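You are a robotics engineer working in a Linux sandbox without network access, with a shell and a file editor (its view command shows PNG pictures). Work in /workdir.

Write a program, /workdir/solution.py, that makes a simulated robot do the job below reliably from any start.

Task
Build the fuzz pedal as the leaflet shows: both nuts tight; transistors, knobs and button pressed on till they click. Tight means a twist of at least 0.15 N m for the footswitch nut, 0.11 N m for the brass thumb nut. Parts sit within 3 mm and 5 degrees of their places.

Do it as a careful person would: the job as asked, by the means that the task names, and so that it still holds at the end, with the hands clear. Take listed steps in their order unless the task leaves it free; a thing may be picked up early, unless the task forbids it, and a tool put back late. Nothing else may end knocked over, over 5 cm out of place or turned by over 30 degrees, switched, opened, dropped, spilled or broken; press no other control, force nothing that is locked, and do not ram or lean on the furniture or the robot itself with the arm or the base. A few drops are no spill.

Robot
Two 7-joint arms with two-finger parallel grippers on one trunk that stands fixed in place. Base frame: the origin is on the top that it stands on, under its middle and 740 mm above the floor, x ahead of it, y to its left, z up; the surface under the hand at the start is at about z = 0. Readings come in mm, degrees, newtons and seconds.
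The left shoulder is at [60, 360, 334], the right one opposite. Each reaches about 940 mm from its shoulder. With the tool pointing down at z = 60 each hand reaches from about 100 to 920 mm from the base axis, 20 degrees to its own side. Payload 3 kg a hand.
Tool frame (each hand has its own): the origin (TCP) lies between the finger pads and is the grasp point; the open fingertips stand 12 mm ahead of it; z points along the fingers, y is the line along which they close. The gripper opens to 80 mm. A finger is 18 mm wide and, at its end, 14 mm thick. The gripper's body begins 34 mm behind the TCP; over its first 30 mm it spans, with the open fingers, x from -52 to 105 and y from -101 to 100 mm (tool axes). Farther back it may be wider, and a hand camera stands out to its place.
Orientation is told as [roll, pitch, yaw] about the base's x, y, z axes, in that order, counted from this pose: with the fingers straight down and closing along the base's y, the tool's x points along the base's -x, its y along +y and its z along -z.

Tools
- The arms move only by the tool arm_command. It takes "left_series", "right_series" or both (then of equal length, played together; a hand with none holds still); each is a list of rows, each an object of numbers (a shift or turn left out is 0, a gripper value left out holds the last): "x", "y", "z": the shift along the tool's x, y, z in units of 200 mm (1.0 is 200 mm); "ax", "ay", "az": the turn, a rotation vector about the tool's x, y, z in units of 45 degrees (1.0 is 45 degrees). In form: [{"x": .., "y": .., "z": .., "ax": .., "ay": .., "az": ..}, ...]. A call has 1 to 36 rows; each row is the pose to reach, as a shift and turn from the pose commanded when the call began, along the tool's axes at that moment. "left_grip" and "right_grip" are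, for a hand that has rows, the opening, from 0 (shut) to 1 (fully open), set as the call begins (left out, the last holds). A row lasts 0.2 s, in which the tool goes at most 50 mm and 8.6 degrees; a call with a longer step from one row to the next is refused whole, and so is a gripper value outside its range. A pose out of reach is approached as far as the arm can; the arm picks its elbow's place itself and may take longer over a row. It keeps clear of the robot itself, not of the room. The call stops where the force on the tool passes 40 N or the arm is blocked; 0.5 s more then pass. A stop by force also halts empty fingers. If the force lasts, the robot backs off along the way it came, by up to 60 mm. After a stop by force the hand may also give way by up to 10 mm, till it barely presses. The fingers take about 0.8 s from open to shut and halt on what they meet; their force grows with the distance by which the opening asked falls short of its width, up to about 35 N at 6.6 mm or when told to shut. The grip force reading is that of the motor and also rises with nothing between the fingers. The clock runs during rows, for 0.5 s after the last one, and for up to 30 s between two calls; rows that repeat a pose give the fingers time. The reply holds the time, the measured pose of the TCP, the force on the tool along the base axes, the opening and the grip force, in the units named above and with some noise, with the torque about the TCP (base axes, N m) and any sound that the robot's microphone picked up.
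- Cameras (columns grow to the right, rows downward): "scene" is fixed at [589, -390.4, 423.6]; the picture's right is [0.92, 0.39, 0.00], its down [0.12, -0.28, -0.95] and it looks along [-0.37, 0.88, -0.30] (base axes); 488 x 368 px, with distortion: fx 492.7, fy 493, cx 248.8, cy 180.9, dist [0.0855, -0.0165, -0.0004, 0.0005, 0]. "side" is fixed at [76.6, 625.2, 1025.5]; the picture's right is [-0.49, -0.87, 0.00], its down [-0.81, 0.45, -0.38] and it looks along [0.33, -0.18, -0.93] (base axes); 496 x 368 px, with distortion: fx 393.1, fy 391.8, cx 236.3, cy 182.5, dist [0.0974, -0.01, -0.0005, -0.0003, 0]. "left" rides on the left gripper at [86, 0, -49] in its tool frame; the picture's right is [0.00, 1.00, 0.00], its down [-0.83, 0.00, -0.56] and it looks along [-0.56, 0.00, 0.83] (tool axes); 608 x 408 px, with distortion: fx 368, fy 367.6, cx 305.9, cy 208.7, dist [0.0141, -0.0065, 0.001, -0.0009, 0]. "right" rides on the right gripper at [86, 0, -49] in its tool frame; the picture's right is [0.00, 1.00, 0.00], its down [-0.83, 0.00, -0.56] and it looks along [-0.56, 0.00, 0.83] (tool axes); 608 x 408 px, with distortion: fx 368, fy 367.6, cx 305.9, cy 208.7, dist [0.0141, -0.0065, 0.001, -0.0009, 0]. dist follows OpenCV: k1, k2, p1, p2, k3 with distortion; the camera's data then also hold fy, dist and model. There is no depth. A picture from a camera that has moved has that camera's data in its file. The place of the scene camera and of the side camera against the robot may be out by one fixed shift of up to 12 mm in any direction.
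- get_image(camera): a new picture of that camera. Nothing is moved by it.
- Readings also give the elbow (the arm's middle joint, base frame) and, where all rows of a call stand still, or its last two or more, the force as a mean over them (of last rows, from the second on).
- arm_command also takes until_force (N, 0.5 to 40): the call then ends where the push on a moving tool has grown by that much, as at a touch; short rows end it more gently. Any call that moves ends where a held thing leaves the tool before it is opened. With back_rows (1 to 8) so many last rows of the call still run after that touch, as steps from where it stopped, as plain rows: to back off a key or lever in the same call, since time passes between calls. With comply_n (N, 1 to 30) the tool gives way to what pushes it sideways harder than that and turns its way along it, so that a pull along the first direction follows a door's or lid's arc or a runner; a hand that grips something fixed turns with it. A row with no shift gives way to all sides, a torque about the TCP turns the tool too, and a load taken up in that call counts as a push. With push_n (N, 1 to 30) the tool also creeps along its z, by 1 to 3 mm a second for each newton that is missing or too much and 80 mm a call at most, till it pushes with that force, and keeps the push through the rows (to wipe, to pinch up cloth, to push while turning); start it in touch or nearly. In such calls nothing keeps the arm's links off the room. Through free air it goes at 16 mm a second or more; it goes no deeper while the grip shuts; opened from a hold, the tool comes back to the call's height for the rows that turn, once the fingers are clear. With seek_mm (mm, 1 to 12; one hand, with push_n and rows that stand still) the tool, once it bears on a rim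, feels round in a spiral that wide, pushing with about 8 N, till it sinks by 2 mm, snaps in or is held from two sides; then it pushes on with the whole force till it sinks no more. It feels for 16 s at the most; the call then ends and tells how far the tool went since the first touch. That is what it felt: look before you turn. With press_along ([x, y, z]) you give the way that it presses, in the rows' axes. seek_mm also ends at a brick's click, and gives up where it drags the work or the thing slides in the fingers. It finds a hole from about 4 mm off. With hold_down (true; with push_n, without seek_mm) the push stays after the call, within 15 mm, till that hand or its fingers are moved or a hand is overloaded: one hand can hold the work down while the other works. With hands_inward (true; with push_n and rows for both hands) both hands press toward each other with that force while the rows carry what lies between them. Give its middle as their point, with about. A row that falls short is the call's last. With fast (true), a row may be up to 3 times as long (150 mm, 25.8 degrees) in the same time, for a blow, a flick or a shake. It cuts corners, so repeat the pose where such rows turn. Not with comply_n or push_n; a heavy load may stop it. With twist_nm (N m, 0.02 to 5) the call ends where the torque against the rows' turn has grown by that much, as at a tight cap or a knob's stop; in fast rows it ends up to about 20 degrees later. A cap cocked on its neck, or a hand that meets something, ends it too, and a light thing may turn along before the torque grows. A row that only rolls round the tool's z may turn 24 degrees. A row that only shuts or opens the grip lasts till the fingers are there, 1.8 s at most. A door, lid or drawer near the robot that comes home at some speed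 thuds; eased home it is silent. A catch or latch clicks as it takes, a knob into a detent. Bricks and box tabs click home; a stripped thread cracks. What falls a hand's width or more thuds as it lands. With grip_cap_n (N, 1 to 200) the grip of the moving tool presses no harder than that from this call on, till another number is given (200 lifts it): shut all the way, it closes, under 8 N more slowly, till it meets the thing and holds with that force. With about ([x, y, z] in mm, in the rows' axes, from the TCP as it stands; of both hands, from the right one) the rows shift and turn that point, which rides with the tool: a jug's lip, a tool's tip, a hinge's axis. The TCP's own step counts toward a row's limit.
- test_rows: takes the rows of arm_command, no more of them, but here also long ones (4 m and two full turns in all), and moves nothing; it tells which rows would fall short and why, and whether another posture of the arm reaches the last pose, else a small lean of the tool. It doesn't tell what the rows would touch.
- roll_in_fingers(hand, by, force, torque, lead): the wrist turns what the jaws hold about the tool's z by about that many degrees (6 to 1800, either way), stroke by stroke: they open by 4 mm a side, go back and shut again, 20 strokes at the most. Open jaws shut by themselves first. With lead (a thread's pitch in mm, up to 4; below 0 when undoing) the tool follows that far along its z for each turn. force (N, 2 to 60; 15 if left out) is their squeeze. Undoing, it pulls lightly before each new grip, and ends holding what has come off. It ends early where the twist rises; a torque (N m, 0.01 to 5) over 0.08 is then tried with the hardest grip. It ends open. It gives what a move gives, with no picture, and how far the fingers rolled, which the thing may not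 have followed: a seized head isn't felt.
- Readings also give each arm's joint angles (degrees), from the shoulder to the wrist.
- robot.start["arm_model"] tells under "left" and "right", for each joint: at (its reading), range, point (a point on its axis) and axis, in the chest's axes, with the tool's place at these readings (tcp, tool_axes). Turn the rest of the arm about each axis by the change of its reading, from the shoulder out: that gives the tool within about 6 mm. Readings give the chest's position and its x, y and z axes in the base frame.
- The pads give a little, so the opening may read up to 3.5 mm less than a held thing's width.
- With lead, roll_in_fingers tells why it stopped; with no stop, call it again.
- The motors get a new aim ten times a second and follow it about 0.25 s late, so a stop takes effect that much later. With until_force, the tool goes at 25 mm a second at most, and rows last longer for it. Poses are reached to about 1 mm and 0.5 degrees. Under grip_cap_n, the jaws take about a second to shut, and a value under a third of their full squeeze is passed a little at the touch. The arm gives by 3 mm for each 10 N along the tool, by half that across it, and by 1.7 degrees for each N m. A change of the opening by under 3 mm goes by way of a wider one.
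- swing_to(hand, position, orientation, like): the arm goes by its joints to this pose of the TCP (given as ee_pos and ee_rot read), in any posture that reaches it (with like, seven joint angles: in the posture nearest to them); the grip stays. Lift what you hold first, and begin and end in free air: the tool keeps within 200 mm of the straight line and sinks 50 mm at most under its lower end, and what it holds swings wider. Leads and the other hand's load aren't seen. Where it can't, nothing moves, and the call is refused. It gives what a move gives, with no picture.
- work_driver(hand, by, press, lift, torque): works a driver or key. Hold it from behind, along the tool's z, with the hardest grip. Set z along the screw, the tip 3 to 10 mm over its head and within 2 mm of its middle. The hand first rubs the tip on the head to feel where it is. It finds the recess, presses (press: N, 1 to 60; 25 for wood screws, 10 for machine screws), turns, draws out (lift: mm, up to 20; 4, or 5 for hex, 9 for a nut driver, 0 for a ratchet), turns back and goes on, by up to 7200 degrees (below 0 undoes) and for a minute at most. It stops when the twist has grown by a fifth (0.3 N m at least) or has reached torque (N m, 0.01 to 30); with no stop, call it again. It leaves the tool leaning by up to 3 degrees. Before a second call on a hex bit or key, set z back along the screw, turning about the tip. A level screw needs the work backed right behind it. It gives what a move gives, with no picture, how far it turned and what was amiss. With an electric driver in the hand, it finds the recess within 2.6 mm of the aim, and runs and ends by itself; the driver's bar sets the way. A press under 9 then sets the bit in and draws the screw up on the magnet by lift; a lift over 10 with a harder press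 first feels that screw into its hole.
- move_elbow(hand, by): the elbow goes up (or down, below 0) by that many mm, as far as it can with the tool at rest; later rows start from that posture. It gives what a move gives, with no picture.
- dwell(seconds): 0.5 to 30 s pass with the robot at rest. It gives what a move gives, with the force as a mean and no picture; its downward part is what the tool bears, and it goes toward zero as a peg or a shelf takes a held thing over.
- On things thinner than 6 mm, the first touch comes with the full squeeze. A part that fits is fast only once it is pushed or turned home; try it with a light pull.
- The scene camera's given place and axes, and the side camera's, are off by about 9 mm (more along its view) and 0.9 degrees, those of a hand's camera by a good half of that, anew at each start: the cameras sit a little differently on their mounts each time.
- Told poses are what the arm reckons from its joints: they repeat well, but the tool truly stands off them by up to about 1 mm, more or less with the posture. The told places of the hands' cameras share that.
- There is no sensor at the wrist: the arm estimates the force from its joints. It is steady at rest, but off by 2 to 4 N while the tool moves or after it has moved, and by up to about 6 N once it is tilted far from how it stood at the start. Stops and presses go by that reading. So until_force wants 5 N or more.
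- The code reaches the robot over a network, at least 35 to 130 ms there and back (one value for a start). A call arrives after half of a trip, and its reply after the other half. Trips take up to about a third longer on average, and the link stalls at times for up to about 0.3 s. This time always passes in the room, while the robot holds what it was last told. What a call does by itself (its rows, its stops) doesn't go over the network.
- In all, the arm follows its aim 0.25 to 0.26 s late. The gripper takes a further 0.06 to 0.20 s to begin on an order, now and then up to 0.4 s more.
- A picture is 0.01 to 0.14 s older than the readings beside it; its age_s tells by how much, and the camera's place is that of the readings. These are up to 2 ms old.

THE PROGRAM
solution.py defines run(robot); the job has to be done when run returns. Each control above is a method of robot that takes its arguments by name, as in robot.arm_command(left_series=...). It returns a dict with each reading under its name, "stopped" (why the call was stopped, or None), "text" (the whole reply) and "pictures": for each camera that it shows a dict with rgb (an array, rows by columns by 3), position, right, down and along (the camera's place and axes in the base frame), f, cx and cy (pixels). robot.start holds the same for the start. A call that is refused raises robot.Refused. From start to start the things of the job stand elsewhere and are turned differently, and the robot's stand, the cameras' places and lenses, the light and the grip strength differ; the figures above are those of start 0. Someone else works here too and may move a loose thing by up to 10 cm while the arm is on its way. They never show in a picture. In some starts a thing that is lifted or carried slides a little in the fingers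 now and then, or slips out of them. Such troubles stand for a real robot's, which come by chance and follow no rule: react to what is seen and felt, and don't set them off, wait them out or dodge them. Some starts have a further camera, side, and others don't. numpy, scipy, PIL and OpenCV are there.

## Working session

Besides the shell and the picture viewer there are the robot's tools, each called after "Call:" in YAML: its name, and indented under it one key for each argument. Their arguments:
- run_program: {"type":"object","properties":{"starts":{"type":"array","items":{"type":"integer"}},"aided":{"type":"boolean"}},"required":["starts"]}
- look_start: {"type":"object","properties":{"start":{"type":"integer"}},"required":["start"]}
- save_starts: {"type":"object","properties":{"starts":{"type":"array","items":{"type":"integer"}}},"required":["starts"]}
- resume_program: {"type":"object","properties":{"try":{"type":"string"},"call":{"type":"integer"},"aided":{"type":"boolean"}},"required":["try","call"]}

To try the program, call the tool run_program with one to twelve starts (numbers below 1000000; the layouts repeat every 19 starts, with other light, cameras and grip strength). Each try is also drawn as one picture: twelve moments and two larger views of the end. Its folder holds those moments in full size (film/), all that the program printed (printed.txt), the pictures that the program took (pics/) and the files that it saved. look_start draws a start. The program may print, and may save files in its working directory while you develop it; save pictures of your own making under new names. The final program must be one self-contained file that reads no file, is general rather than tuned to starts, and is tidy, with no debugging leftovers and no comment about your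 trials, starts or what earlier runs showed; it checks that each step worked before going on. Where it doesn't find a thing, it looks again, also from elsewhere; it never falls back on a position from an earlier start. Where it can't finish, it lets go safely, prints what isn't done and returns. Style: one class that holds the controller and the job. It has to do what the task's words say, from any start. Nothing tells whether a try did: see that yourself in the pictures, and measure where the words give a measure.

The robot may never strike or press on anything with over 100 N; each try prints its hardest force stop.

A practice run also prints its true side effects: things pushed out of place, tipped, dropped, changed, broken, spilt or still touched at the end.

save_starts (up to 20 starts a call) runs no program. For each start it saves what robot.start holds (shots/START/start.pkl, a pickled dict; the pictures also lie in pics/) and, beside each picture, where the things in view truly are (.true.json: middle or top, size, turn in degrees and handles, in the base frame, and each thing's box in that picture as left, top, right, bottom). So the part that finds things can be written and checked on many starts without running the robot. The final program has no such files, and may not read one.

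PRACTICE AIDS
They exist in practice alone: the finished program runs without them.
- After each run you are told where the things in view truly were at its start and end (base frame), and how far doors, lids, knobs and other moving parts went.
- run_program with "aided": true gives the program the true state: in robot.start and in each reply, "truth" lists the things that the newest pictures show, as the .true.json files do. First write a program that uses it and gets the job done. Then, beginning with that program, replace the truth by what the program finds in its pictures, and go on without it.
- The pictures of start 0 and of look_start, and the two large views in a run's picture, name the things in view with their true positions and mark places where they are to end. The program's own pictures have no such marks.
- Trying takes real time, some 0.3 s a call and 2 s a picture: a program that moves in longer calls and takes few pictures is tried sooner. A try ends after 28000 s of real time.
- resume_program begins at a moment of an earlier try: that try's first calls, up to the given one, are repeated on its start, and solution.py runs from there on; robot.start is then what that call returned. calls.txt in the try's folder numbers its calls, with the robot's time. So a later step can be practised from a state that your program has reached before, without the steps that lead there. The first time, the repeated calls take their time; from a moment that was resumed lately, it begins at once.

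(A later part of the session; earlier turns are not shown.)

```bash
cd /workdir && wc src/*.py && cat src/00_head.py src/10_init.py
```

```text
   243   1965  11894 src/00_head.py
    25     89    844 src/10_init.py
   380   2582  21304 src/20_arm.py
   228   1701  13531 src/30_see.py
   329   2484  20190 src/40_find.py
   415   2912  24962 src/50_handle.py
   348   1931  17328 src/60_job.py
  1968  13664 110053 total
"""Build the fuzz pedal as its leaflet shows.

Lengths are in mm, poses are 4 x 4 matrices in the base frame. A part's frame has its origin under
its middle, z up and x towards the end of the pedal that carries the tall stud.
"""
import heapq
from itertools import islice
from types import SimpleNamespace

import cv2
import numpy as np
from scipy.spatial.transform import Rotation


def box(x, y, length, width, low, high):
    return ('box', x, y, length / 2, width / 2, low, high)


def cylinder(x, y, diameter, low, high, top_diameter=None):
    return ('cylinder', x, y, diameter / 2, (top_diameter or diameter) / 2, low, high)


def rim(x, y, diameter, height):
    return ('rim', x, y, diameter / 2, diameter / 2, height, height)


def frame(x=0.0, y=0.0, z=0.0, yaw=0.0, pitch=0.0, roll=0.0):
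    pose = np.eye(4)
    pose[:3, :3] = Rotation.from_euler('xyz', [roll, pitch, yaw], degrees=True).as_matrix()
    pose[:3, 3] = x, y, z
    return pose


def nudge(vector):
    """The pose made of a shift and a rotation vector in degrees."""
    pose = np.eye(4)
    pose[:3, :3] = cv2.Rodrigues(np.radians(np.array(vector[3:], float)))[0]
    pose[:3, 3] = vector[:3]
    return pose


def offset(start, end):
    """Shift and rotation vector (degrees) from one pose to another, along the first one's axes."""
    change = inverse(start) @ end
    return np.r_[change[:3, 3], Rotation.from_matrix(change[:3, :3]).as_rotvec(degrees=True)]


def carry(pose, points):
    moved = points @ np.swapaxes(pose[..., :3, :3], -1, -2)
    return moved + (pose[:3, 3] if pose.ndim == 2 else pose[:, None, :3, 3])


def above(pose, rise):
    """The tool pose drawn back along the fingers till it is so much higher."""
    pose = np.array(pose)
    pose[..., :3, 3] += pose[..., :3, 2] * rise / np.minimum(pose[..., 2:3, 2], -0.5)
    return pose


def turned(pose, axis, angle):
    """The pose turned about an upright axis through a point."""
    return frame(*axis, angle) @ frame(*-axis) @ pose


def heading(pose):
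    return np.degrees(np.arctan2(pose[1, 0], pose[0, 0]))


def length(vectors):
    return np.sqrt((np.asarray(vectors) ** 2).sum(-1))


def solid(*gaps):
    """Signed distance from a box, given the distances from its faces."""
    gaps = np.array(gaps)
    return np.sqrt((np.maximum(gaps, 0) ** 2).sum(0)) + np.minimum(gaps.max(0), 0)


def on_side(kind):
    """The pose of a part that lies on its side, from the point under its middle, with x towards its top."""
    _, _, _, radius, top_radius, _, height = SHAPES[kind][0]
    return frame(-height / 2, 0, (radius + top_radius) / 2, pitch=90)


def upright(pose):
    return pose[2, 2] > 0.5


def among(thing, things):
    return any(thing is other for other in things)


inverse = np.linalg.inv
BOTH = (1, -1)
HANDS = ('left', 'right')
FIXED = (0, 0, 0, 0, 0, 0)
DOWN = np.diag([-1.0, 1.0, -1.0, 1.0])

# The arm's links as (offset along x, twist about x, offset along z), and balls that cover each link.
LINKS = [(0, 0, 0), (0, -90, 0), (0, 90, 316), (82.5, 90, 0), (-82.5, -90, 384), (0, 90, 0), (88, 90, 0)]
WRIST_TO_TCP = 207
BALLS = np.array(
    [(0, 0, y, z, r) for y, z, r in ((-75, 0, 60), (-30, -50, 60), (0, -120, 60), (0, -180, 60))]
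    + [(1, 0, y, z, r) for y, z, r in ((0, 75, 60), (-55, 35, 60), (-120, 0, 60), (-175, 0, 60))]
    + [(2, 0, 0, -85, 58), (2, 45, 30, -40, 56), (2, 82, 58, 0, 58)]
    + [(3, 0, 0, 56, 58), (3, -45, 45, 30, 56), (3, -82, 95, 0, 60)]
    + [(4, 0, 0, -220, 60), (4, 0, 45, -170, 50), (4, 0, 82, -120, 36), (4, 0, 92, -65, 40), (4, 0, 75, 0, 56)]
    + [(5, 0, 0, 5, 54), (5, 85, 32, 0, 52), (5, 88, -15, 0, 48), (6, 0, 0, 75, 48)]
    + [(7, 0, y, z, r) for y in (-74, -38, 0, 38, 74) for z, r in ((-62, 30), (-95, 33))]
    + [(7, 0, 64, -122, 30), (7, 0, -64, -122, 30), (7, -28, 0, -62, 30), (7, -28, 0, -92, 30)]
    + [(7, 93, 0, -72, 25), (7, 50, 0, -100, 20), (7, 0, 0, -8, 20)], float)
HAND_CORNERS = np.array([(-52, y, z) for y in (-22, 0, 22) for z in (-46, -100)] + [(93.5, 0, -48), (112, 0, -80)]
                        + [(x, y, -38) for x in (-28, 28) for y in range(-100, 101, 25)])
# Points of the hand, and how far the robot keeps each from the axis of an arm's column.
KEEP_OFF = np.array([(x, y * side, z, r) for side in BOTH for x, y, z, r in (
    (0, 78, -49, 122), (-2, 82, -96, 118), (106, 9, -70, 103), (-47, 14, -49, 103), (9, 0, -126, 154), (0, 15, 0, 85))])
OUTER_BALLS = slice(18, None)
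INNER_BALLS = slice(0, 9)
PARKED = np.radians([0, -30, 0, -105, 0, 90, 0])

SHAPES = {
    'base': [box(0, 0, 180, 64, 2.5, 6), box(-62, 0, 27.8, 27.8, 6, 24.7), box(-62, 0, 21.6, 21.6, 24.7, 24.7),
             cylinder(-14, 0, 6, 6, 43), cylinder(70, 0, 6, 6, 55.8)]
    + [cylinder(x, 20 * side, 5, 6, 26) for x in (-4, 64) for side in BOTH]
    + [box(30 + 26.6 * end, 0, 2.8, 33.6, 6, 13.7) for end in BOTH]
    + [box(30 + 20.1 * end, 15.4 * side, 15.8, 2.8, 6, 13.7) for end in BOTH for side in BOTH],
    'battery': [box(0, 0, 48.5, 26.5, 0, 17.5)],
    'board': [box(0, 0, 103, 46, 0, 1.65), rim(-41.5, 0, 7.8, 1.65), rim(42.5, 0, 7.8, 1.65)]
    + [piece for side in BOTH for piece in (
        cylinder(-17.5, 13.5 * side, 16, 1.65, 6.1), rim(-17.5, 13.5 * side, 10.45, 6.1),
        cylinder(10.5, 14.5 * side, 15.8, 1.65, 18.15), cylinder(10.5, 14.5 * side, 6, 18.15, 34.8))],
    'transistor': [cylinder(0, 0, 9.5, 0, 14.3)],
    'spacer': [cylinder(0, 0, 13, 0, 16.4), rim(0, 0, 7, 16.4)],
    'footswitch': [box(0, 0, 19.6, 19.6, 0, 27), cylinder(0, 0, 11.2, 27, 40), cylinder(0, 0, 7.7, 40, 49)],
    'cover': [box(0, 0, 172, 56, 0, 43), rim(-62, 0, 13.4, 43), rim(70, 0, 7.5, 43),
              rim(38, 14.5, 8.75, 43), rim(38, -14.5, 8.75, 43)],
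    'thumb nut': [cylinder(0, 0, 15.6, 0, 10), rim(0, 0, 6.7, 10)],
    'footswitch nut': [cylinder(0, 0, 23.2, 0, 8.4), rim(0, 0, 12.6, 8.4)],
    'knob': [cylinder(0, 0, 17, 0, 14, 15), rim(0, 0, 11, 14.3)],
    'button': [cylinder(0, 0, 22, 0, 10)],
    'guitar knob': [cylinder(0, 0, 23.5, 0, 15, 22), rim(0, 0, 17.2, 15.5)],
    'guitar switch tip': [cylinder(0, 0, 12, 0, 17.2, 6.4)],
}
# The colours of each kind of thing and where they show; the first one is where the search for it starts.
PAINT = {
    'cover': [('yellow', rim(-42, 0, 8, 43)), ('yellow', box(0, 0, 164, 49, 43, 43)), ('plain', box(0, 0, 220, 104, 22, 22))],
    'base': [('dark', rim(-62, 0, 8, 18)), ('dark', box(-62, 0, 24.5, 24.5, 24, 24)), ('dark', box(3.4, 0, 0.1, 30, 12, 12)),
             ('dark', box(56.6, 0, 0.1, 30, 12, 12)), ('not dark', box(-62, 0, 46, 54, 6, 6))],
    'board': [('green', rim(32, 0, 4, 1)), ('green', box(0, 0, 97, 40, 1, 1)), ('plain', box(0, 0, 115, 58, 0, 0)),
              ('light', rim(-17.5, 13.5, 13.2, 6)), ('light', rim(-17.5, -13.5, 13.2, 6))],
    'battery': [('green', rim(16, 0, 4, 17.5)), ('green', box(0, 0, 42, 22, 17.5, 17.5))],
    'footswitch': [('blue', rim(0, 0, 16, 14)), ('blue', box(0, 0, 17, 17, 26, 26))],
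    'transistor': [('red', rim(0, 0, 4, 12))],
    'thumb nut': [('yellow', rim(0, 0, 12, 9))],
    'spacer': [('light', rim(0, 0, 10, 16.7))],
    'knob': [('light', rim(0, 0, 13.5, 14))],
    'footswitch nut': [('odd', rim(0, 0, 19, 9)), ('plain', rim(0, 0, 19, 9))],
    'button': [('dark', rim(0, 0, 17, 9)), ('dark', rim(0, 0, 7, 11))],
    'guitar knob': [('dark', rim(0, 0, 21.5, 12))],
    'guitar switch tip': [('light', rim(0, 0, 4, 14))],
}
# Further colours that show when a thing stands alone on the table.
PAINT_ALONE = {
    'cover': [('dark', rim(-62, 0, 3, 43))],
    'base': [('plain', box(30, 0, 24, 14, 6, 6))],
    'board': [],
    'battery': [('plain', box(0, 0, 68, 46, 9, 9))],
    'footswitch': [('plain', rim(0, 0, 50, 14))],
    'transistor': [('plain', rim(0, 0, 24, 8))],
    'thumb nut': [('plain', rim(0, 0, 28, 5))],
    'spacer': [('not light', rim(0, 0, 2, 16.7)), ('not light', rim(0, 0, 24, 14))],
    'knob': [('not light', rim(0, 0, 28, 10)), ('not dark', rim(0, 0, 4, 14.7))],
    'footswitch nut': [('not light', rim(0, 0, 4, 9)), ('not odd', rim(0, 0, 42, 4))],
    'button': [('not dark', rim(0, 0, 38, 5))],
    'guitar knob': [('not dark', rim(0, 0, 9, 15)), ('not dark', rim(0, 0, 42, 7))],
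    'guitar switch tip': [('not light', rim(0, 0, 20, 10))],
}
# Points that are white on the battery's label, and green when it lies the other way round.
LABEL = np.array([(x, y, 17.5) for x, y in ((-5.5, 5), (2.5, 8), (2.5, 2.3), (-1, 2.2), (-2.7, -5), (2, -6.7))])
ANY_TURN = tuple(range(0, 360, 15))
SYMMETRY = {'base': (0,), 'battery': (0,), 'board': (0,), 'cover': (0,), 'footswitch': (0, 90, 180, 270)}
SEARCH_TURNS = {**dict.fromkeys(SYMMETRY, (-6, -3, 0, 3, 6)), 'footswitch': range(-42, 45, 7)}
# How a part is held: where (x, y), how far the fingertips stay over its foot, its width there, and the hand's turns.
HOLDS = {
    'base': [(-14, 0, 30, 6, ANY_TURN[::2])],
    'battery': [(0, 0, 4, 26.5, (0, 180))],
    'board': [(10.5, 0, 5, 44.8, (0, 180))],
    'transistor': [(0, 0, 6.5, 9.6, (0,))],
    'spacer': [(0, 0, 5, 13, (0,))],
    'footswitch': [(0, 0, 10, 19.8, (0,))],
    'cover': [(-34, 0, 20, 56, (0,)), (34, 0, 20, 56, (180,))],
    'thumb nut': [(0, 0, 2.5, 16, (0,))],
    'footswitch nut': [(0, 0, 2.5, 24, (0,))],
    'knob': [(0, 0, 3, 16.5, (0,))],
    'button': [(0, 0, 2.5, 22, (0,))],
}
# Further holds that serve to fetch a part from a tight corner, but not to fit it.
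SPARE_HOLDS = {
    'base': [(-62, 0, 10, 27.8, (0, 90, 180, 270)), (70, 0, 40, 6, ANY_TURN[::2])],
    'battery': [(0, 0, 4, 48, (90, 270)), (14, 0, 4, 26.5, (0, 180)), (-14, 0, 4, 26.5, (0, 180))],
    'board': [(10.5, 14.5 * side, 20, 6, ANY_TURN[::2]) for side in BOTH],
    'transistor': [(0, 0, 2, 9.6, (0,))],
    'spacer': [(0, 0, 2, 13, (0,))],
    'footswitch': [(0, 0, 28, 11.8, (0, 22, 45, 68))],
    'cover': [(x, 0, 20, 56, (0, 180)) for x in (0, 54, -54, 74, -74)],
}
# Leans of the hand, each with how far the part then stands ahead of the grasp point.
LEANS = [(0, 0), (-18, 0), (20, 0), (-34, 0), (40, 0), (-34, 4), (55, 4), (-34, 7), (55, 7), (58, 7), (55, 9)]
# Leans of the hand for taking a part that lies on its side and for standing it up; it rights itself by the rest.
TUMBLES = [(-34, 45), (45, -34)]
PECKS = [(0, 0), (1, 0), (-1, 0), (0, 1), (0, -1), (1.4, 1), (-1.4, -1), (1.4, -1), (-1.4, 1), (2.2, 0), (-2.2, 0)]
CALIBRATION_VIEWS = [(0, 0, (-70, -20, 200)), (0, 0, (70, -20, 200)), (60, 30, (0, 0, 200)), (120, 0, (0, -55, 170)),
                     (180, 25, (-70, -20, 210)), (180, 25, (70, -20, 210)), (240, 0, (0, 25, 220)), (300, 30, (0, -45, 190))]
HOVER = 72
ATTEMPTS = 30
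REPEATS = 7
WALL_GAP = 12
WORK_WIDTH = 720
GUITAR_HEIGHT = 36
RAKE = 75
LARGE = ('cover', 'board', 'base')
# The leaflet's steps: part, what it goes on, its seat there, how far over the seat it is still clear, and the way.
STEPS = [SimpleNamespace(kind=kind, host=host, seat=frame(*seat), entry=entry, way=way) for kind, host, seat, entry, way in (
    ('battery', 'base', (30, 0, 6), 8, 'lay'),
    ('board', 'base', (27.5, 0, 26), 31, 'lay'),
    ('transistor', 'board', (-17.5, 13.5, 1.65), 4.5, 'press'),
    ('transistor', 'board', (-17.5, -13.5, 1.65), 4.5, 'press'),
    ('spacer', 'base', (-14, 0, 27.65), 16.5, 'lay'),
    ('spacer', 'base', (70, 0, 27.65), 29.5, 'lay'),
    ('footswitch', 'base', (-62, 0, 18), 7, 'lay'),
    ('cover', 'base', (0, 0, 6), 62, 'lay'),
    ('thumb nut', 'cover', (70, 0, 43), 8, 'screw'),
    ('footswitch nut', 'cover', (-62, 0, 43), 20, 'screw'),
    ('knob', 'cover', (38, 14.5, 45), 11, 'press'),
    ('knob', 'cover', (38, -14.5, 45), 11, 'press'),
    ('button', 'cover', (-62, 0, 54), 9, 'press'))]
TIGHT = {'thumb nut': 0.11, 'footswitch nut': 0.15}
NUT_HEIGHT = {'thumb nut': 11.0, 'footswitch nut': 9.0}
THREAD_PITCH = 1.0
THREAD_LENGTH = 5.5
TIGHTENING_STROKES = 42
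TWIST_ERROR = 0.25
STRANGERS = ['guitar knob'] * 3 + ['guitar switch tip']
LEAFLET_LEAN = np.radians(27)
TRAVEL_FLOOR = 74


class PedalBuilder:
    """Controls both arms, finds the parts with the hand cameras and builds the pedal."""

    def __init__(self, robot):
        self.robot = robot
        self.wall = 530.0
        self.leaflet = frame(450, 600)
        self.things = [SimpleNamespace(kind=kind, pose=None, seat=None, near=None, misfits=0)
                       for kind in ['base'] + [step.kind for step in STEPS] + STRANGERS]
        self.things[0].seat = np.eye(4)
        self.random, self.whim = np.random.default_rng(1), 0.0
        self.known_edges, self.fittings, self.reserved = {}, [], []
        self.todo, self.resumed = list(STEPS), None
        self.arms = [self.make_arm(hand) for hand in HANDS]

    def log(self, *words):
        print(*words)

    def trace(self, *words):
        pass
```

```bash
cd /workdir && cat src/30_see.py
```

```text
    # ---------------------------------------------------------------- seeing

    def look(self, arm):
        picture = self.robot.get_image(camera=arm.name)['pictures'][arm.name]
        return self.make_view(arm, picture)

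    @staticmethod
    def make_view(arm, picture):
        rgb = cv2.GaussianBlur(np.asarray(picture['rgb'], np.float32), (0, 0), 0.6)
        fingers = [box(0, side * (arm.gap / 2 + 8), 20, 17, -40, 13) for side in BOTH]
        screens = [(fingers, np.eye(4))] + ([(SHAPES[arm.load.kind], arm.load.grip)] if arm.load else [])
        return SimpleNamespace(
            arm=arm, tool=arm.pose, rgb=rgb, screens=screens, load=arm.load, lines=None, tints=None,
            focal=np.array([picture['f'], picture.get('fy', picture['f'])]),
            centre=np.array([picture['cx'], picture['cy']]), bend=picture.get('dist', np.zeros(5)))

    @staticmethod
    def project(view, points, into=None):
        local = carry(inverse(view.tool @ view.arm.camera) if into is None else into, points)
        depth = np.maximum(local[..., 2], 1)
        x, y = local[..., 0] / depth, local[..., 1] / depth
        square = np.minimum(x * x + y * y, 2)
        k1, k2, p1, p2 = view.bend[:4]
        scale = 1 + square * (k1 + k2 * square) + 2 * (p2 * x + p1 * y)
        return np.stack([(x * scale + p2 * square) * view.focal[0] + view.centre[0],
                         (y * scale + p1 * square) * view.focal[1] + view.centre[1]], -1)

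    @staticmethod
    def framed(view, pixels, border=5):
        height, width = np.array(view.rgb.shape[:2]) - 1
        return (np.abs(pixels[..., 0] - width / 2) < width / 2 - border) & (np.abs(pixels[..., 1] - height / 2) < height / 2 - border)

    @staticmethod
    def sample(view, pixels, image=None):
        grid = pixels.reshape(len(pixels), -1, 2).astype(np.float32)
        values = cv2.remap(view.rgb if image is None else image, grid, None, cv2.INTER_LINEAR)
        return values.reshape(*pixels.shape[:-1], -1)

    @staticmethod
    def stroke(start, end, step):
        """Points along a straight edge, each with its direction."""
        span = np.subtract(end, start)
        size = length(span)
        count = int(np.ceil(size / step / (1 + size / 80)))
        return np.r_[start, span / max(size, 1e-6)] + np.r_[span, 0, 0, 0] * ((np.arange(count) + 0.5) / max(count, 1))[:, None]

    def edges(self, solids, step):
        """Points on the edges of the solids, each with its direction."""
        key, found = (*solids, step), []
        if key not in self.known_edges:
            for form, x, y, a, b, low, high in solids:
                if form == 'box':
                    ring = [(x - a, y - b), (x + a, y - b), (x + a, y + b), (x - a, y + b)]
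                    for corner, before in zip(ring, ring[-1:] + ring):
                        found.append(self.stroke((*corner, low), (*corner, high), step))
                        found += [self.stroke((*corner, z), (*before, z), step) for z in {low, high}]
                else:
                    turn = np.linspace(0, 2 * np.pi, max(12, int(2 * np.pi * a / step)), endpoint=False)
                    c, s = np.cos(turn), np.sin(turn)
                    found += [np.c_[x + r * c, y + r * s, z + 0 * c, -s, c, 0 * c] for z, r in {(low, a), (high, b)}]
            self.known_edges[key] = np.vstack(found)
        return self.known_edges[key]

    def flanks(self, solids, eye, step):
        """Points on the sides of the cylinders as they are seen from the eye, each with its direction."""
        found = [np.zeros((0, 6))]
        for _, x, y, a, b, low, high in (each for each in solids if each[0] == 'cylinder'):
            toward = np.arctan2(eye[1] - y, eye[0] - x)
            aside = np.arccos(a / max(a, np.hypot(eye[0] - x, eye[1] - y)))
            for angle in (toward - aside, toward + aside):
                c, s = np.cos(angle), np.sin(angle)
                found.append(self.stroke((x + a * c, y + a * s, low), (x + b * c, y + b * s, high), step))
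        return np.vstack(found)

    @staticmethod
    def hidden(points, eye, solids, grow=-0.1):
        """Which points have one of the solids between them and the eye."""
        rays = eye - points
        rays[np.abs(rays) < 1e-9] = 1e-9
        covered = np.zeros(len(points), bool)
        for form, x, y, a, b, low, high in solids:
            if low == high:
                continue
            if form == 'cylinder':
                a = b = min(a, b)
            one = (np.array([x - a - grow, y - b - grow, low - 0.01]) - points) / rays
            two = (np.array([x + a + grow, y + b + grow, high + grow]) - points) / rays
            enter, leave = np.minimum(one, two), np.maximum(one, two)
            if form == 'cylinder':
                off = points[:, :2] - (x, y)
                square, mixed = (rays[:, :2] ** 2).sum(1), (off * rays[:, :2]).sum(1)
                root = np.sqrt(np.maximum(mixed ** 2 - square * ((off ** 2).sum(1) - (a + grow) ** 2), 0))
                enter[:, :2], leave[:, :2] = ((-mixed - root) / square)[:, None], ((root - mixed) / square)[:, None]
            covered |= np.maximum(enter.max(1), 0) < np.minimum(leave.min(1), 1)
        return covered

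    @staticmethod
    def round_off(points, directions, eye, radius=2.0):
        """The battery's edge points moved onto the outline of its rounded edges, and which ones lie on it."""
        half = np.abs(points).max(0) / (1, 1, 2)
        points = points - (0, 0, half[2])
        core = points.clip(radius - half, half - radius)
        normals = np.cross(directions, eye - core - (0, 0, half[2]))
        normals *= np.sign((normals * (points - core)).sum(1, keepdims=True)) / length(normals)[:, None]
        seen = (normals * (points - core) >= 0).all(1) & ((points == core).sum(1) == 1)
        return core + radius * normals + (0, 0, half[2]), seen

    def in_sight(self, view, points, thing=None):
        """Which points are in the picture and not behind the fingers, their load or a known thing."""
        eye = (view.tool @ view.arm.camera)[:3, 3]
        seen = self.framed(view, self.project(view, points))
        screens = [(solids, view.tool @ pose) for solids, pose in view.screens[:1 if thing and thing is view.load else 2]]
        screens += [(SHAPES[other.kind], other.pose) for other in self.known(thing)
                    if len(points) and length(other.pose[:3, 3] - points).min() < 160]
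        for solids, pose in screens:
            into = inverse(pose)
            seen &= ~self.hidden(carry(into, points), carry(into, eye), solids, 0.3)
        return seen

    def outline(self, view, thing, pose=None, step=1.2):
        """The thing's edge points that show in the picture: in its own frame, as pixels, and their normals."""
        pose = thing.pose if pose is None else pose
        eye = (inverse(pose) @ view.tool @ view.arm.camera)[:3, 3]
        points, directions = np.hsplit(np.vstack([self.edges(SHAPES[thing.kind], step), self.flanks(SHAPES[thing.kind], eye, step)]), 2)
        if thing.kind == 'battery':
            points, seen = self.round_off(points, directions, eye)
        else:
            seen = ~self.hidden(points, eye, SHAPES[thing.kind])
        seen &= self.in_sight(view, carry(pose, points), thing)
        pixels = self.project(view, carry(pose, points[seen]))
        along = self.project(view, carry(pose, points[seen] + 0.05 * directions[seen])) - pixels
        return points[seen], pixels, along[:, ::-1] * (-1, 1) / (length(along)[:, None] + 1e-9)

    def nearest_edges(self, view, pixels, normals, reach):
        """How far along its normal each pixel is from an edge in the picture, and how clear that edge is."""
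        steps = np.arange(-reach - 1, reach + 1.01, 0.5)
        colours = self.sample(view, pixels[:, None] + steps[:, None] * normals[:, None])
        slope = length(colours[:, 2:] - colours[:, :-2])
        contrast = slope / (colours[:, 1:-1].mean(2) + 25)
        peaks = (slope[:, 1:-1] >= slope[:, :-2]) & (slope[:, 1:-1] > slope[:, 2:])
        merit = peaks * np.minimum(contrast[:, 1:-1], 0.3) * np.exp(-1.5 * (steps[2:-2] / reach) ** 2)
        rows, best = np.arange(len(pixels)), merit.argmax(1) + 1
        before, peak, after = slope[rows, best - 1], slope[rows, best], slope[rows, best + 1]
        misses = steps[best + 1] + 0.25 * (before - after) / np.minimum(before - 2 * peak + after, -1e-6)
        return misses, np.clip((contrast[rows, best] - 0.03) / 0.1, 0, 1) * peaks.any(1)

    def fit(self, things, views, spread, camera_spread=FIXED, reaches=(4, 2.5, 1.5, 1.5), guides=None):
        """Shift the things, and the camera on its mount, till their edges lie on those of the pictures.

        The spreads say how far each may be off along and about its axes. Gives the share of edge
        points that were found, and their number.
        """
        arm = views[0].arm
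        stiffness = 2 / (np.r_[np.tile(spread, len(things)), camera_spread] + 1e-4) ** 2
        total = np.zeros(len(stiffness))
        for reach in reaches:
            blocks = []
            for number, thing in enumerate(things):
                for view, guide in zip(views, guides or views):
                    points, pixels, normals = self.outline(view, thing)
                    if len(points) < 4:
                        continue
                    into = inverse(view.tool @ arm.camera) @ thing.pose
                    local = carry(into, points)
                    pull = np.c_[normals, -(normals * local[:, :2]).sum(1) / local[:, 2]] * view.focal[0] / local[:, 2:]
                    rates = np.zeros((len(points), len(total)))
                    own = pull @ into[:3, :3]
                    rates[:, 6 * number:6 * number + 6] = np.c_[own, np.radians(np.cross(points, own))]
                    rates[:, -6:] = -np.c_[pull, np.radians(np.cross(local, pull))]
                    misses, clear = self.nearest_edges(view, pixels, normals, reach)
                    if guides:
                        misses, clear = ((self.project(view, points, guide) - pixels) * normals).sum(1), clear * 0 + 1
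                    blocks.append((rates, misses, clear))
            if not blocks:
                return 0.0, 0
            rates, misses, clear = map(np.concatenate, zip(*blocks))
            change = np.zeros(len(total))
            for _ in range(8):
                weighted = rates.T * (clear / (1 + ((misses - rates @ change) / (reach / 3.5)) ** 2) ** 2)
                change = np.linalg.solve(weighted @ rates + np.diag(stiffness), weighted @ misses - stiffness * total)
            total += change
            for thing, own in zip(things, change.reshape(-1, 6)):
                thing.pose = thing.pose @ nudge(own)
            arm.camera = arm.camera @ nudge(change[-6:])
        return np.mean(np.minimum(2 * clear, 1) * (np.abs(misses - rates @ change) < 0.9)), len(misses)

    @staticmethod
    def line_maps(view):
        """For two tolerances and eight directions, how clearly (0 to 255) an edge with that normal is near each pixel."""
        if view.lines is None:
            level = cv2.blur(view.rgb.mean(2), (3, 3)) + 25
            across, down = (cv2.Sobel(view.rgb, -1, *order, scale=1 / 8) / level[..., None] for order in ((1, 0), (0, 1)))
            maps = []
            for angle in np.arange(8) * np.pi / 8:
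                c, s = float(np.cos(angle)), float(np.sin(angle))
                normal, along = (np.sqrt(cv2.transform(slope * slope, np.ones((1, 3))))
                                 for slope in (across * c + down * s, down * c - across * s))
                merit = np.clip((normal - 1.3 * along - 0.015) * 2550, 0, 255).astype(np.uint8)
                maps.append([cv2.GaussianBlur(cv2.dilate(merit, np.ones((size, size))), (0, 0), 0.5 * size) for size in (3, 6)])
            view.lines = np.swapaxes(maps, 0, 1)
        return view.lines

    def match(self, view, thing, pose, shifts, tolerance):
        """How well the thing's edges fit the picture at each shift from the pose."""
        points, _, normals = self.outline(view, thing, pose, 2.5)
        if len(points) < 8:
            return np.zeros(len(shifts))
        keep = slice(None, None, len(points) // 120 + 1)
        pixels = self.project(view, carry(pose, points[keep]) + shifts[:, None])
        turn = np.round(np.arctan2(normals[keep, 1], normals[keep, 0]) * 8 / np.pi).astype(int) % 8
        inside = self.framed(view, pixels, 1)
        columns, rows = np.moveaxis(np.round(pixels).astype(int) * inside[..., None], -1, 0)
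        return (self.line_maps(view)[tolerance][turn, rows, columns] * inside).mean(1) / 255

    def search(self, view, thing, radius, turns=(0,)):
        """Put the thing where it fits the picture best, within the radius and among the turns."""
        pixel = length((view.tool @ view.arm.camera - thing.pose)[:3, 3]) / view.focal[0]
        tolerance = int(radius > 25 * pixel)
        steps = np.arange(0, radius, (2 * tolerance + 1.5) * pixel)
        steps = np.r_[-steps[:0:-1], steps]
        shifts = np.stack(np.meshgrid(steps, steps, 0), -1).reshape(-1, 3)
        shifts = shifts[length(shifts) <= radius]
        poses = [turned(thing.pose, thing.pose[:3, 3], turn) for turn in turns]
        scores = np.array([self.match(view, thing, pose, shifts, tolerance) for pose in poses])
        turn, shift = np.unravel_index(scores.argmax(), scores.shape)
        thing.pose = frame(*shifts[shift]) @ poses[turn]
        return scores.max()
```

```bash
cd /workdir && cat src/40_find.py
```

```text
    # ---------------------------------------------------------------- finding

    def colours(self, view, points):
        """The picture's colours at the points, and which of the points are in it."""
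        pixels = self.project(view, points.reshape(-1, 3))
        ahead = carry(inverse(view.tool @ view.arm.camera), points.reshape(-1, 3))[:, 2] > 20
        inside = self.framed(view, pixels, 1) & ahead
        columns, rows = np.round(pixels * inside[:, None]).astype(int).T
        return view.rgb[rows, columns].reshape(points.shape), inside.reshape(points.shape[:-1])

    def step_between(self, views, one, other, measure, full):
        """For each row of points, how much of it shows a step in a measure of colour from one side to the other."""
        total = 0
        for view in views:
            (first, seen), (second, seen_too) = self.colours(view, one), self.colours(view, other)
            total += (np.clip((measure(second) - measure(first)) / full, -1, 1) * seen * seen_too).mean(-1)
        return total

    def find_room(self, views):
        """Find the blue wall beside the table and the leaflet that stands on it."""
        def blueness(rgb):
            return (rgb[..., 2] - rgb[..., 0]) / (rgb.sum(-1) + 30)

        def brightness(rgb):
            return np.log(rgb.sum(-1) + 20)

        ends = np.arange(480.0, 1100, 1.5)
        edge = np.stack(np.broadcast_arrays(np.arange(150.0, 620, 10), ends[:, None], 0), -1)
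        steps = sum(self.step_between(views, edge - (0, gap, 0), edge + (0, gap, 0), blueness, 0.08) for gap in (2.5, 8, 30))
        self.wall = ends[steps.argmax()] + WALL_GAP

        def outline(inset):
            slope = np.array([np.sin(LEAFLET_LEAN), 0, np.cos(LEAFLET_LEAN)])
            return np.array([slope * inset + (0, across, 0) for across in np.linspace(-200, 200, 30)]
                            + [slope * up + (0, side * (210 - inset), 0) for side in BOTH for up in np.linspace(10, 280, 15)])

        best = (530, self.wall - 420, 0)
        for spans, pitch, inset in (((120, 200, 6), (8, 8, 3), 7), ((12, 16, 3), (2, 2, 1), 3)):
            axes = [np.arange(middle - span, middle + span + 0.1, step) for middle, span, step in zip(best, spans, pitch)]
            tries = np.stack(np.meshgrid(*axes), -1).reshape(-1, 3)
            poses = np.array([frame(yaw=yaw) for yaw in axes[2]])[np.searchsorted(axes[2], tries[:, 2])]
            poses[:, :2, 3] = tries[:, :2]
            steps = self.step_between(views, carry(poses, outline(-inset)), carry(poses, outline(inset)), brightness, 0.3)
            best = tries[steps.argmax()]
        self.leaflet = frame(best[0] - 3, best[1], 0, best[2])
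        self.trace('room', self.wall, best, steps.max())

    def look_round(self):
        """Raise the hands over all that stands on the table, then look for the wall and the leaflet."""
        left = self.arms[0]
        for arm in self.arms:
            self.move(arm, frame(z=max(0, 400 - arm.pose[2, 3])) @ arm.aim)
            if arm.pose[0, 3] > 560:
                self.move(arm, frame(560 - arm.pose[0, 3]) @ arm.aim)
        self.wall = max(self.wall, left.pose[1, 3] + 115)
        views = []
        for yaw in (0, 90):
            poses = [frame(x, y, z, yaw + turn) @ DOWN for x in (330, 380) for y in (250, 300) for z in (400, 440)
                     for turn in (-10, 0, 10)]
            if self.go(left, poses) is not None:
                views.append(self.look(left))
        self.find_room(views)
        return views

    @staticmethod
    def camera_pose(picture):
        pose = frame(*picture['position'])
        pose[:3, :3] = Rotation.from_matrix(np.c_[picture['right'], picture['down'], picture['along']]).as_matrix()
        return pose

    def open_to(self, eye, spots):
        """Which spots on the table are not behind an arm's column, the mast or the leaflet."""
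        rays = spots[:, None] + np.array([0.02, 0.06, 0.12, 0.2, 0.3, 0.45, 0.6, 0.8])[:, None] * (eye - spots)[:, None]
        gaps = [length(rays[..., :2] - arm.shoulder[:2]) - 70 for arm in self.arms]
        return np.min(gaps + [self.room_gap(rays)], (0, 2)) > 0

    def table_spots(self, middle=None, radius=np.inf):
        """Spots of the table where parts may lie; one lost near a given point may also lie among the guitar's."""
        width = WORK_WIDTH if middle is None else WORK_WIDTH + 110
        spots = np.array([(x, y, 8.0) for x in np.arange(20, self.leaflet[0, 3] + 80, 25)
                          for y in np.arange(self.wall - 30, self.wall - width, -25)])
        near = True if middle is None else length(spots[:, :2] - middle[:2]) < radius
        return spots[(self.room_gap(spots) > 8) & near]

    def survey(self, spots, turn=0):
        """Take pictures till nearly all of the spots have been seen from two sides."""
        cells = np.unique(np.round(spots[:, :2] / 120), axis=0) * 120
        choices = []
        for arm in self.arms:
            poses = [self.aimed(arm, np.r_[cell, 0], (0, -45, 310), yaw + turn, lean)
                     for cell in cells for yaw in range(0, 360, 45) for lean in (8, 26)]
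            view = self.blank(arm)
            for cost, number, posture in self.options(arm, poses, margin=25):
                view.tool = poses[number]
                eye = (view.tool @ arm.camera)[:3, 3]
                pixels = self.project(view, spots)
                seen = self.framed(view, pixels * (1, 1.2), 22) & (length(spots - eye) < 1.5 * eye[2])
                seen[seen] = self.open_to(eye, spots[seen])
                sides = (eye - spots) / length(eye - spots)[:, None]
                choices.append(SimpleNamespace(arm=arm, posture=posture, cost=cost, seen=seen, sides=sides))
        taken, views = [], []
        while choices and len(views) < 16:
            def gain(choice):
                known = sum(old.seen * np.clip(length(old.sides - choice.sides) / 0.5, 0.2, 0.55) for old in taken) + 0 * choice.seen
                worth = (choice.seen * np.where(known == 0, 2, known < 0.6)).sum()
                return worth / (4 + 0.5 * choice.cost + length(choice.posture - choice.arm.q) + 2 * self.idle(choice.arm)) * (worth > 7)
            gains = [gain(choice) for choice in choices]
            if max(gains) == 0:
                break
            choice = choices.pop(int(np.argmax(gains)))
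            if self.travel(choice.arm, choice.posture):
                taken.append(choice)
                views.append(self.look(choice.arm))
        self.trace('survey', len(views), [t.arm.name[0] for t in taken], np.bincount(sum(t.seen for t in taken)))
        return views

    @staticmethod
    def tints(view):
        """For each colour, how surely (0 to 255) each pixel has it, judged against the grey of the table."""
        if view.tints is None:
            rgb = view.rgb + 4
            small = cv2.resize(view.rgb, None, fx=0.25, fy=0.25, interpolation=cv2.INTER_AREA).astype(np.uint8)
            around = cv2.resize(cv2.medianBlur(small, 21), rgb.shape[1::-1]).astype(np.float32) + 4
            cast = np.median(rgb[::8, ::8] / rgb[::8, ::8].mean(2, keepdims=True), (0, 1))
            red, green, blue = np.moveaxis(np.log(rgb / cast), -1, 0)
            ratio = np.log(rgb / around)
            level = ratio.mean(2)

            def ramp(values, low, high):
                return np.clip((values - low) / (high - low), 0, 1)

            tints = {'red': ramp(red - green, 0.25, 0.5) * ramp(green - blue, 0.45, 0.25),
                     'yellow': ramp(green - blue, 0.3, 0.6) * ramp(red - green, -0.05, 0.08),
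                     'green': ramp(green - red, 0.12, 0.3) * ramp(green - blue, 0, 0.1),
                     'blue': ramp(blue - red, 0.3, 0.6) * ramp(blue - green, 0.1, 0.25),
                     'dark': ramp(level, -0.15, -0.5), 'light': ramp(level, 0.05, 0.25),
                     'odd': ramp(np.abs(level) + 2 * np.ptp(ratio, axis=2), 0.1, 0.35)}
            tints.update({'not ' + name: 1 - values for name, values in tints.items()})
            tints['plain'] = 1 - np.max([tints[name] for name in ('red', 'yellow', 'green', 'blue')], 0)
            view.tints = {name: (255 * values).astype(np.uint8) for name, values in tints.items()}
        return view.tints

    def tinted(self, view, colour, points):
        pixels = self.project(view, points)
        inside = self.framed(view, pixels, 1)
        columns, rows = np.moveaxis(np.round(pixels).astype(int) * inside[..., None], -1, 0)
        return np.where(inside, self.tints(view)[colour][rows, columns] / 255, 0.5)

    def painted(self, view, way, poses, least=0.0):
        """How well the picture has the colours of a thing that rests in some way at each of the poses."""
        scores, grounds = np.ones(len(poses)), poses @ inverse(way.rest)
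        for colour, patch in way.paint:
            points, live = self.edges([patch], max(patch[3] / 4, 4))[:, :3], scores > least
            scores[live] *= 0.1 + 0.9 * self.tinted(view, colour, carry(grounds[live], points)).mean(-1)
        return scores

    def ways_to_rest(self, thing, spots):
        """How a thing may rest near the spots: on which points, in which attitude, and what colours it then shows."""
        kind, level = thing.kind, np.eye(4)
        table, paint = spots * (1, 1, 0), PAINT[kind]
        if thing.seat is not None and any(other.seat is not None for other in self.things[1:]):
            ways = [(table + (0, 0, thing.seat[2, 3]), level, paint)]
        else:
            ways = [(table, level, paint + PAINT_ALONE[kind])]
        if thing.near is not None and kind not in LARGE:
            tops = [carry(other.pose, np.array([(x, y, top) for x in np.arange(12 - a, a, 20) for y in np.arange(12 - b, b, 20)]))
                    for other in self.known() if other.kind in LARGE and length(other.pose[:3, 3] - spots).min() < 60
                    for _, _, _, a, b, _, top in SHAPES[other.kind][:1]]
            ways += [(points, level, paint) for points in tops]
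            if kind != 'battery':
                rest, colour = on_side(kind), paint[0][0]
                long, wide, middle = -2 * rest[0, 3], 2 * rest[2, 3], rest[2, 3]
                paint = [(colour, rim(0, 0, 3, middle)), (colour, box(0, 0, long - 4, wide - 5, middle, middle))]
                ways += [(table, rest, paint + [('not ' + colour, box(0, 0, long + 14, wide + 14, middle, middle))])]
                ways += [(points, rest, paint) for points in tops]
        return [SimpleNamespace(kind=kind, points=points, rest=rest, paint=paint) for points, rest, paint in ways]

    def proposals(self, view, way):
        """The poses at which the picture looks most like a thing that rests in some way, with their scores."""
        colour, (_, x, y, radius, _, z, _) = way.paint[0]
        turns = range(0, 360 // len(SYMMETRY[way.kind]), 6) if way.kind in SYMMETRY else (0,)
        turns = turns if upright(way.rest) else range(0, 180, 15)
        steps = np.arange(-12, 12.1, 4 if way.kind in SYMMETRY else 2)
        spots = way.points + (0, 0, 8)
        shown = self.in_sight(view, spots) & self.open_to((view.tool @ view.arm.camera)[:3, 3], spots)
        points = (way.points[shown, None] + [(u, v, 0) for u in steps for v in steps]).reshape(-1, 3)
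        for u, v in ((radius, 0), (0, radius)):
            points = points[self.tinted(view, colour, points[:, None] + [(u, v, z), (-u, -v, z)]).max(1, initial=0) > 0.55]
        points = points[::len(points) * len(turns) // 30000 + 1]
        poses = np.tile([frame(yaw=turn) @ frame(-x, -y) @ way.rest for turn in turns], (len(points), 1, 1))
        poses[:, :3, 3] += np.repeat(points, len(turns), 0)
        scores, found = self.painted(view, way, poses, 0.2), []
        while len(found) < (3 if way.kind in SYMMETRY else 6) and scores.max(initial=0) > 0.2:
            found.append((scores.max(), poses[scores.argmax()]))
            scores[length(poses[:, :3, 3] - found[-1][1][:3, 3]) < 16] = 0
        return found

    @staticmethod
    def search_turns(thing):
        return SEARCH_TURNS.get(thing.kind, (0,)) if upright(thing.pose) else range(-15, 16, 5)

    def judge(self, way, pose, views):
        """Fit a thing near the pose in each view that shows it; gives it with a score, from 0 to 1, for its likeness."""
        thing, results, label = SimpleNamespace(kind=way.kind, pose=pose, score=0.0), [], 0.0
        middle = carry(pose, np.array([[0, 0, 8.0]]))
        for view in views:
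            eye = (view.tool @ view.arm.camera)[:3, 3]
            if not (self.framed(view, self.project(view, middle), 14)[0] and self.in_sight(view, middle + (0, 0, 4))[0]
                    and self.open_to(eye, middle)[0]):
                continue
            thing.pose = pose
            self.search(view, thing, 6 if view.arm.calibrated else 14, self.search_turns(thing))
            share, count = self.fit([thing], [view], self.sliding(thing, 3, 0 if view.arm.calibrated else 8, 3), reaches=(3, 1.5, 1.5))
            paint = self.painted(view, way, thing.pose[None])[0]
            results.append((share * np.sqrt(paint), (count + 1) / length(eye - middle[0]) ** 2, thing.pose))
            if thing.kind == 'battery':
                reds = self.colours(view, carry(thing.pose, np.array([LABEL, LABEL * (-1, -1, 1)])))[0][..., 0].sum(1)
                label += share * (reds[0] - reds[1]) / (reds.sum() + 1)
        if results:
            scores, weights, poses = map(np.array, zip(*results))
            best = poses[np.argmax(scores ** 3 * weights)]
            thing.pose = frame(z=pose[2, 3] - best[2, 3]) @ best @ frame(yaw=180 * (label < 0))
            thing.score = np.average(scores, weights=weights * scores + 1e-12) * len(scores) / (len(scores) + 0.3)
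            if view.arm.calibrated:
                thing.score /= 1 + (np.average(length(poses[:, :2, 3] - best[:2, 3]), weights=weights * scores + 1e-12) / 7) ** 2
        return thing

    def overlaps(self, thing):
        """Whether a known thing at the same level takes up the place of this one."""
        def ground(one):
            return one.pose if upright(one.pose) else one.pose @ inverse(on_side(one.kind))

        for other in self.known(thing):
            for one, two in ((thing, other), (other, thing)):
                form, _, _, a, b, _, _ = SHAPES[one.kind][0]
                x, y, z = np.abs((inverse(ground(one)) @ ground(two))[:3, 3])
                if z < 1 + 4 * (one.kind not in LARGE and two.kind not in LARGE) and (
                        solid(x - a, y - b) < 4 if form == 'box' else np.hypot(x, y) < a + 4):
                    return True
        return False

    def sightings(self, thing, views, spots):
        """The things like this one that the views may show near the spots or, if it was lost, in a seat."""
        found = []
        for way in self.ways_to_rest(thing, spots):
            tried = []
            for _, pose in sorted((each for view in views for each in self.proposals(view, way)), key=lambda each: -each[0]):
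                if len(tried) < (10 if len(way.points) > 30 else 4) and not self.overlaps(SimpleNamespace(kind=way.kind, pose=pose)) and all(
                        length(offset(pose, old) * (1, 1, 1, 0.3, 0.3, 0.5)) > 9 for old in tried):
                    tried.append(pose)
            if not upright(way.rest):
                tried += [pose @ inverse(way.rest) @ frame(yaw=180) @ way.rest for pose in tried]
            found += [self.judge(way, pose, views) for pose in tried]
        step = self.todo[0]
        if thing.near is not None and thing.kind == step.kind and self.host(step).pose is not None:
            way = SimpleNamespace(kind=thing.kind, rest=np.eye(4), paint=PAINT[thing.kind])
            found += [self.judge(way, self.host(step).pose @ step.seat @ frame(z=z), views)
                      for z in {'lay': (0,), 'press': (1, 4), 'screw': (1, 4, 7)}[step.way]]
        return found

    def agreement(self, thing, pose, views):
        """How well the edges of all that is built together with a thing fit the views, with the thing at the pose."""
        self.put(thing, pose)
        return sum(self.match(view, part, part.pose, np.zeros((1, 3)), 0)[0]
                   for view in views for part in self.known() if part.seat is not None)

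    def detect(self, things, views, spots):
        """Give a pose to those of the things that the views show near the spots."""
        for kinds in (LARGE, ('battery', 'footswitch'), PAINT.keys() - SYMMETRY.keys()):
            wanted = {thing.kind: thing for thing in things if thing.kind in kinds and thing.pose is None}
            candidates = [each for thing in wanted.values() for each in self.sightings(thing, views, spots)]
            for candidate in sorted(candidates, key=lambda candidate: -candidate.score):
                thing = next((thing for thing in things if thing.kind == candidate.kind and thing.pose is None), None)
                if thing and candidate.score > 0.4 and not self.overlaps(candidate):
                    poses = [candidate.pose @ frame(yaw=turn) for turn in (0, 180)[:1 + (thing.kind == 'cover' and thing.seat is not None)]]
                    self.put(thing, max(poses, key=lambda pose: self.agreement(thing, pose, views)) if poses[1:] else poses[0])
                    self.trace('found', candidate.kind, candidate.score, thing.pose[:3, 3], heading(thing.pose), upright(thing.pose))
            self.candidates = getattr(self, 'candidates', []) + candidates

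    def known(self, but=None):
        """The things whose places are known and that are in no hand."""
        return [thing for thing in self.things if thing.pose is not None and thing is not but
                and not among(thing, [arm.load for arm in self.arms])]

    def put(self, thing, pose):
        """Note a thing's place, and that of all that is built together with it."""
        thing.pose = pose
        if thing.seat is not None:
            for other in self.things:
                if other.seat is not None:
                    other.pose = pose @ inverse(thing.seat) @ other.seat

    def lose(self, thing, near=None):
        """Forget where a thing is, with all that is built together with it."""
        near = thing.pose[:3, 3] if near is None else near
        for other in self.things:
            if other is thing or other.seat is not None and thing.seat is not None:
                other.pose, other.near, other.misfits = None, near, 0

    def missing(self):
        """The parts to look for: the lost loose ones, and the topmost large one of a lost pedal."""
        lost = [thing for thing in self.things if thing.pose is None and thing.kind in HOLDS]
        built = [thing for kind in LARGE for thing in lost if thing.kind == kind and thing.seat is not None]
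        return built[:1] + [thing for thing in lost if thing.seat is None]

    def find_all(self):
        """Look the whole table over, and calibrate the cameras on a large part."""
        views = self.look_round()
        spots = self.table_spots()
        close = self.survey(spots)
        self.detect([thing for thing in self.things if thing.kind in LARGE], close, spots)
        for arm in sorted(self.arms, key=lambda arm: arm is not close[-1].arm):
            if any(view.arm is arm for view in close):
                self.calibrate(arm)
        self.find_room([view for view in views + close if view.arm.calibrated] or views)
        for thing in self.things:
            thing.pose = None
        self.detect(self.things, close, spots)

    def find_missing(self):
        """Look for lost parts, first round where they were and then all over the table."""
        for radius, turn in ((135, 0), (np.inf, 15), (np.inf, 30)):
            if self.missing():
                spots = np.unique(np.vstack([self.table_spots(thing.near, radius) for thing in self.missing()]), axis=0)
                views = self.survey(spots, turn)
                self.detect(self.missing() + [thing for thing in self.things if thing.kind not in HOLDS], views, spots)
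        if self.missing():
            raise RuntimeError(f'the {self.missing()[0].kind} is nowhere to be seen')
```

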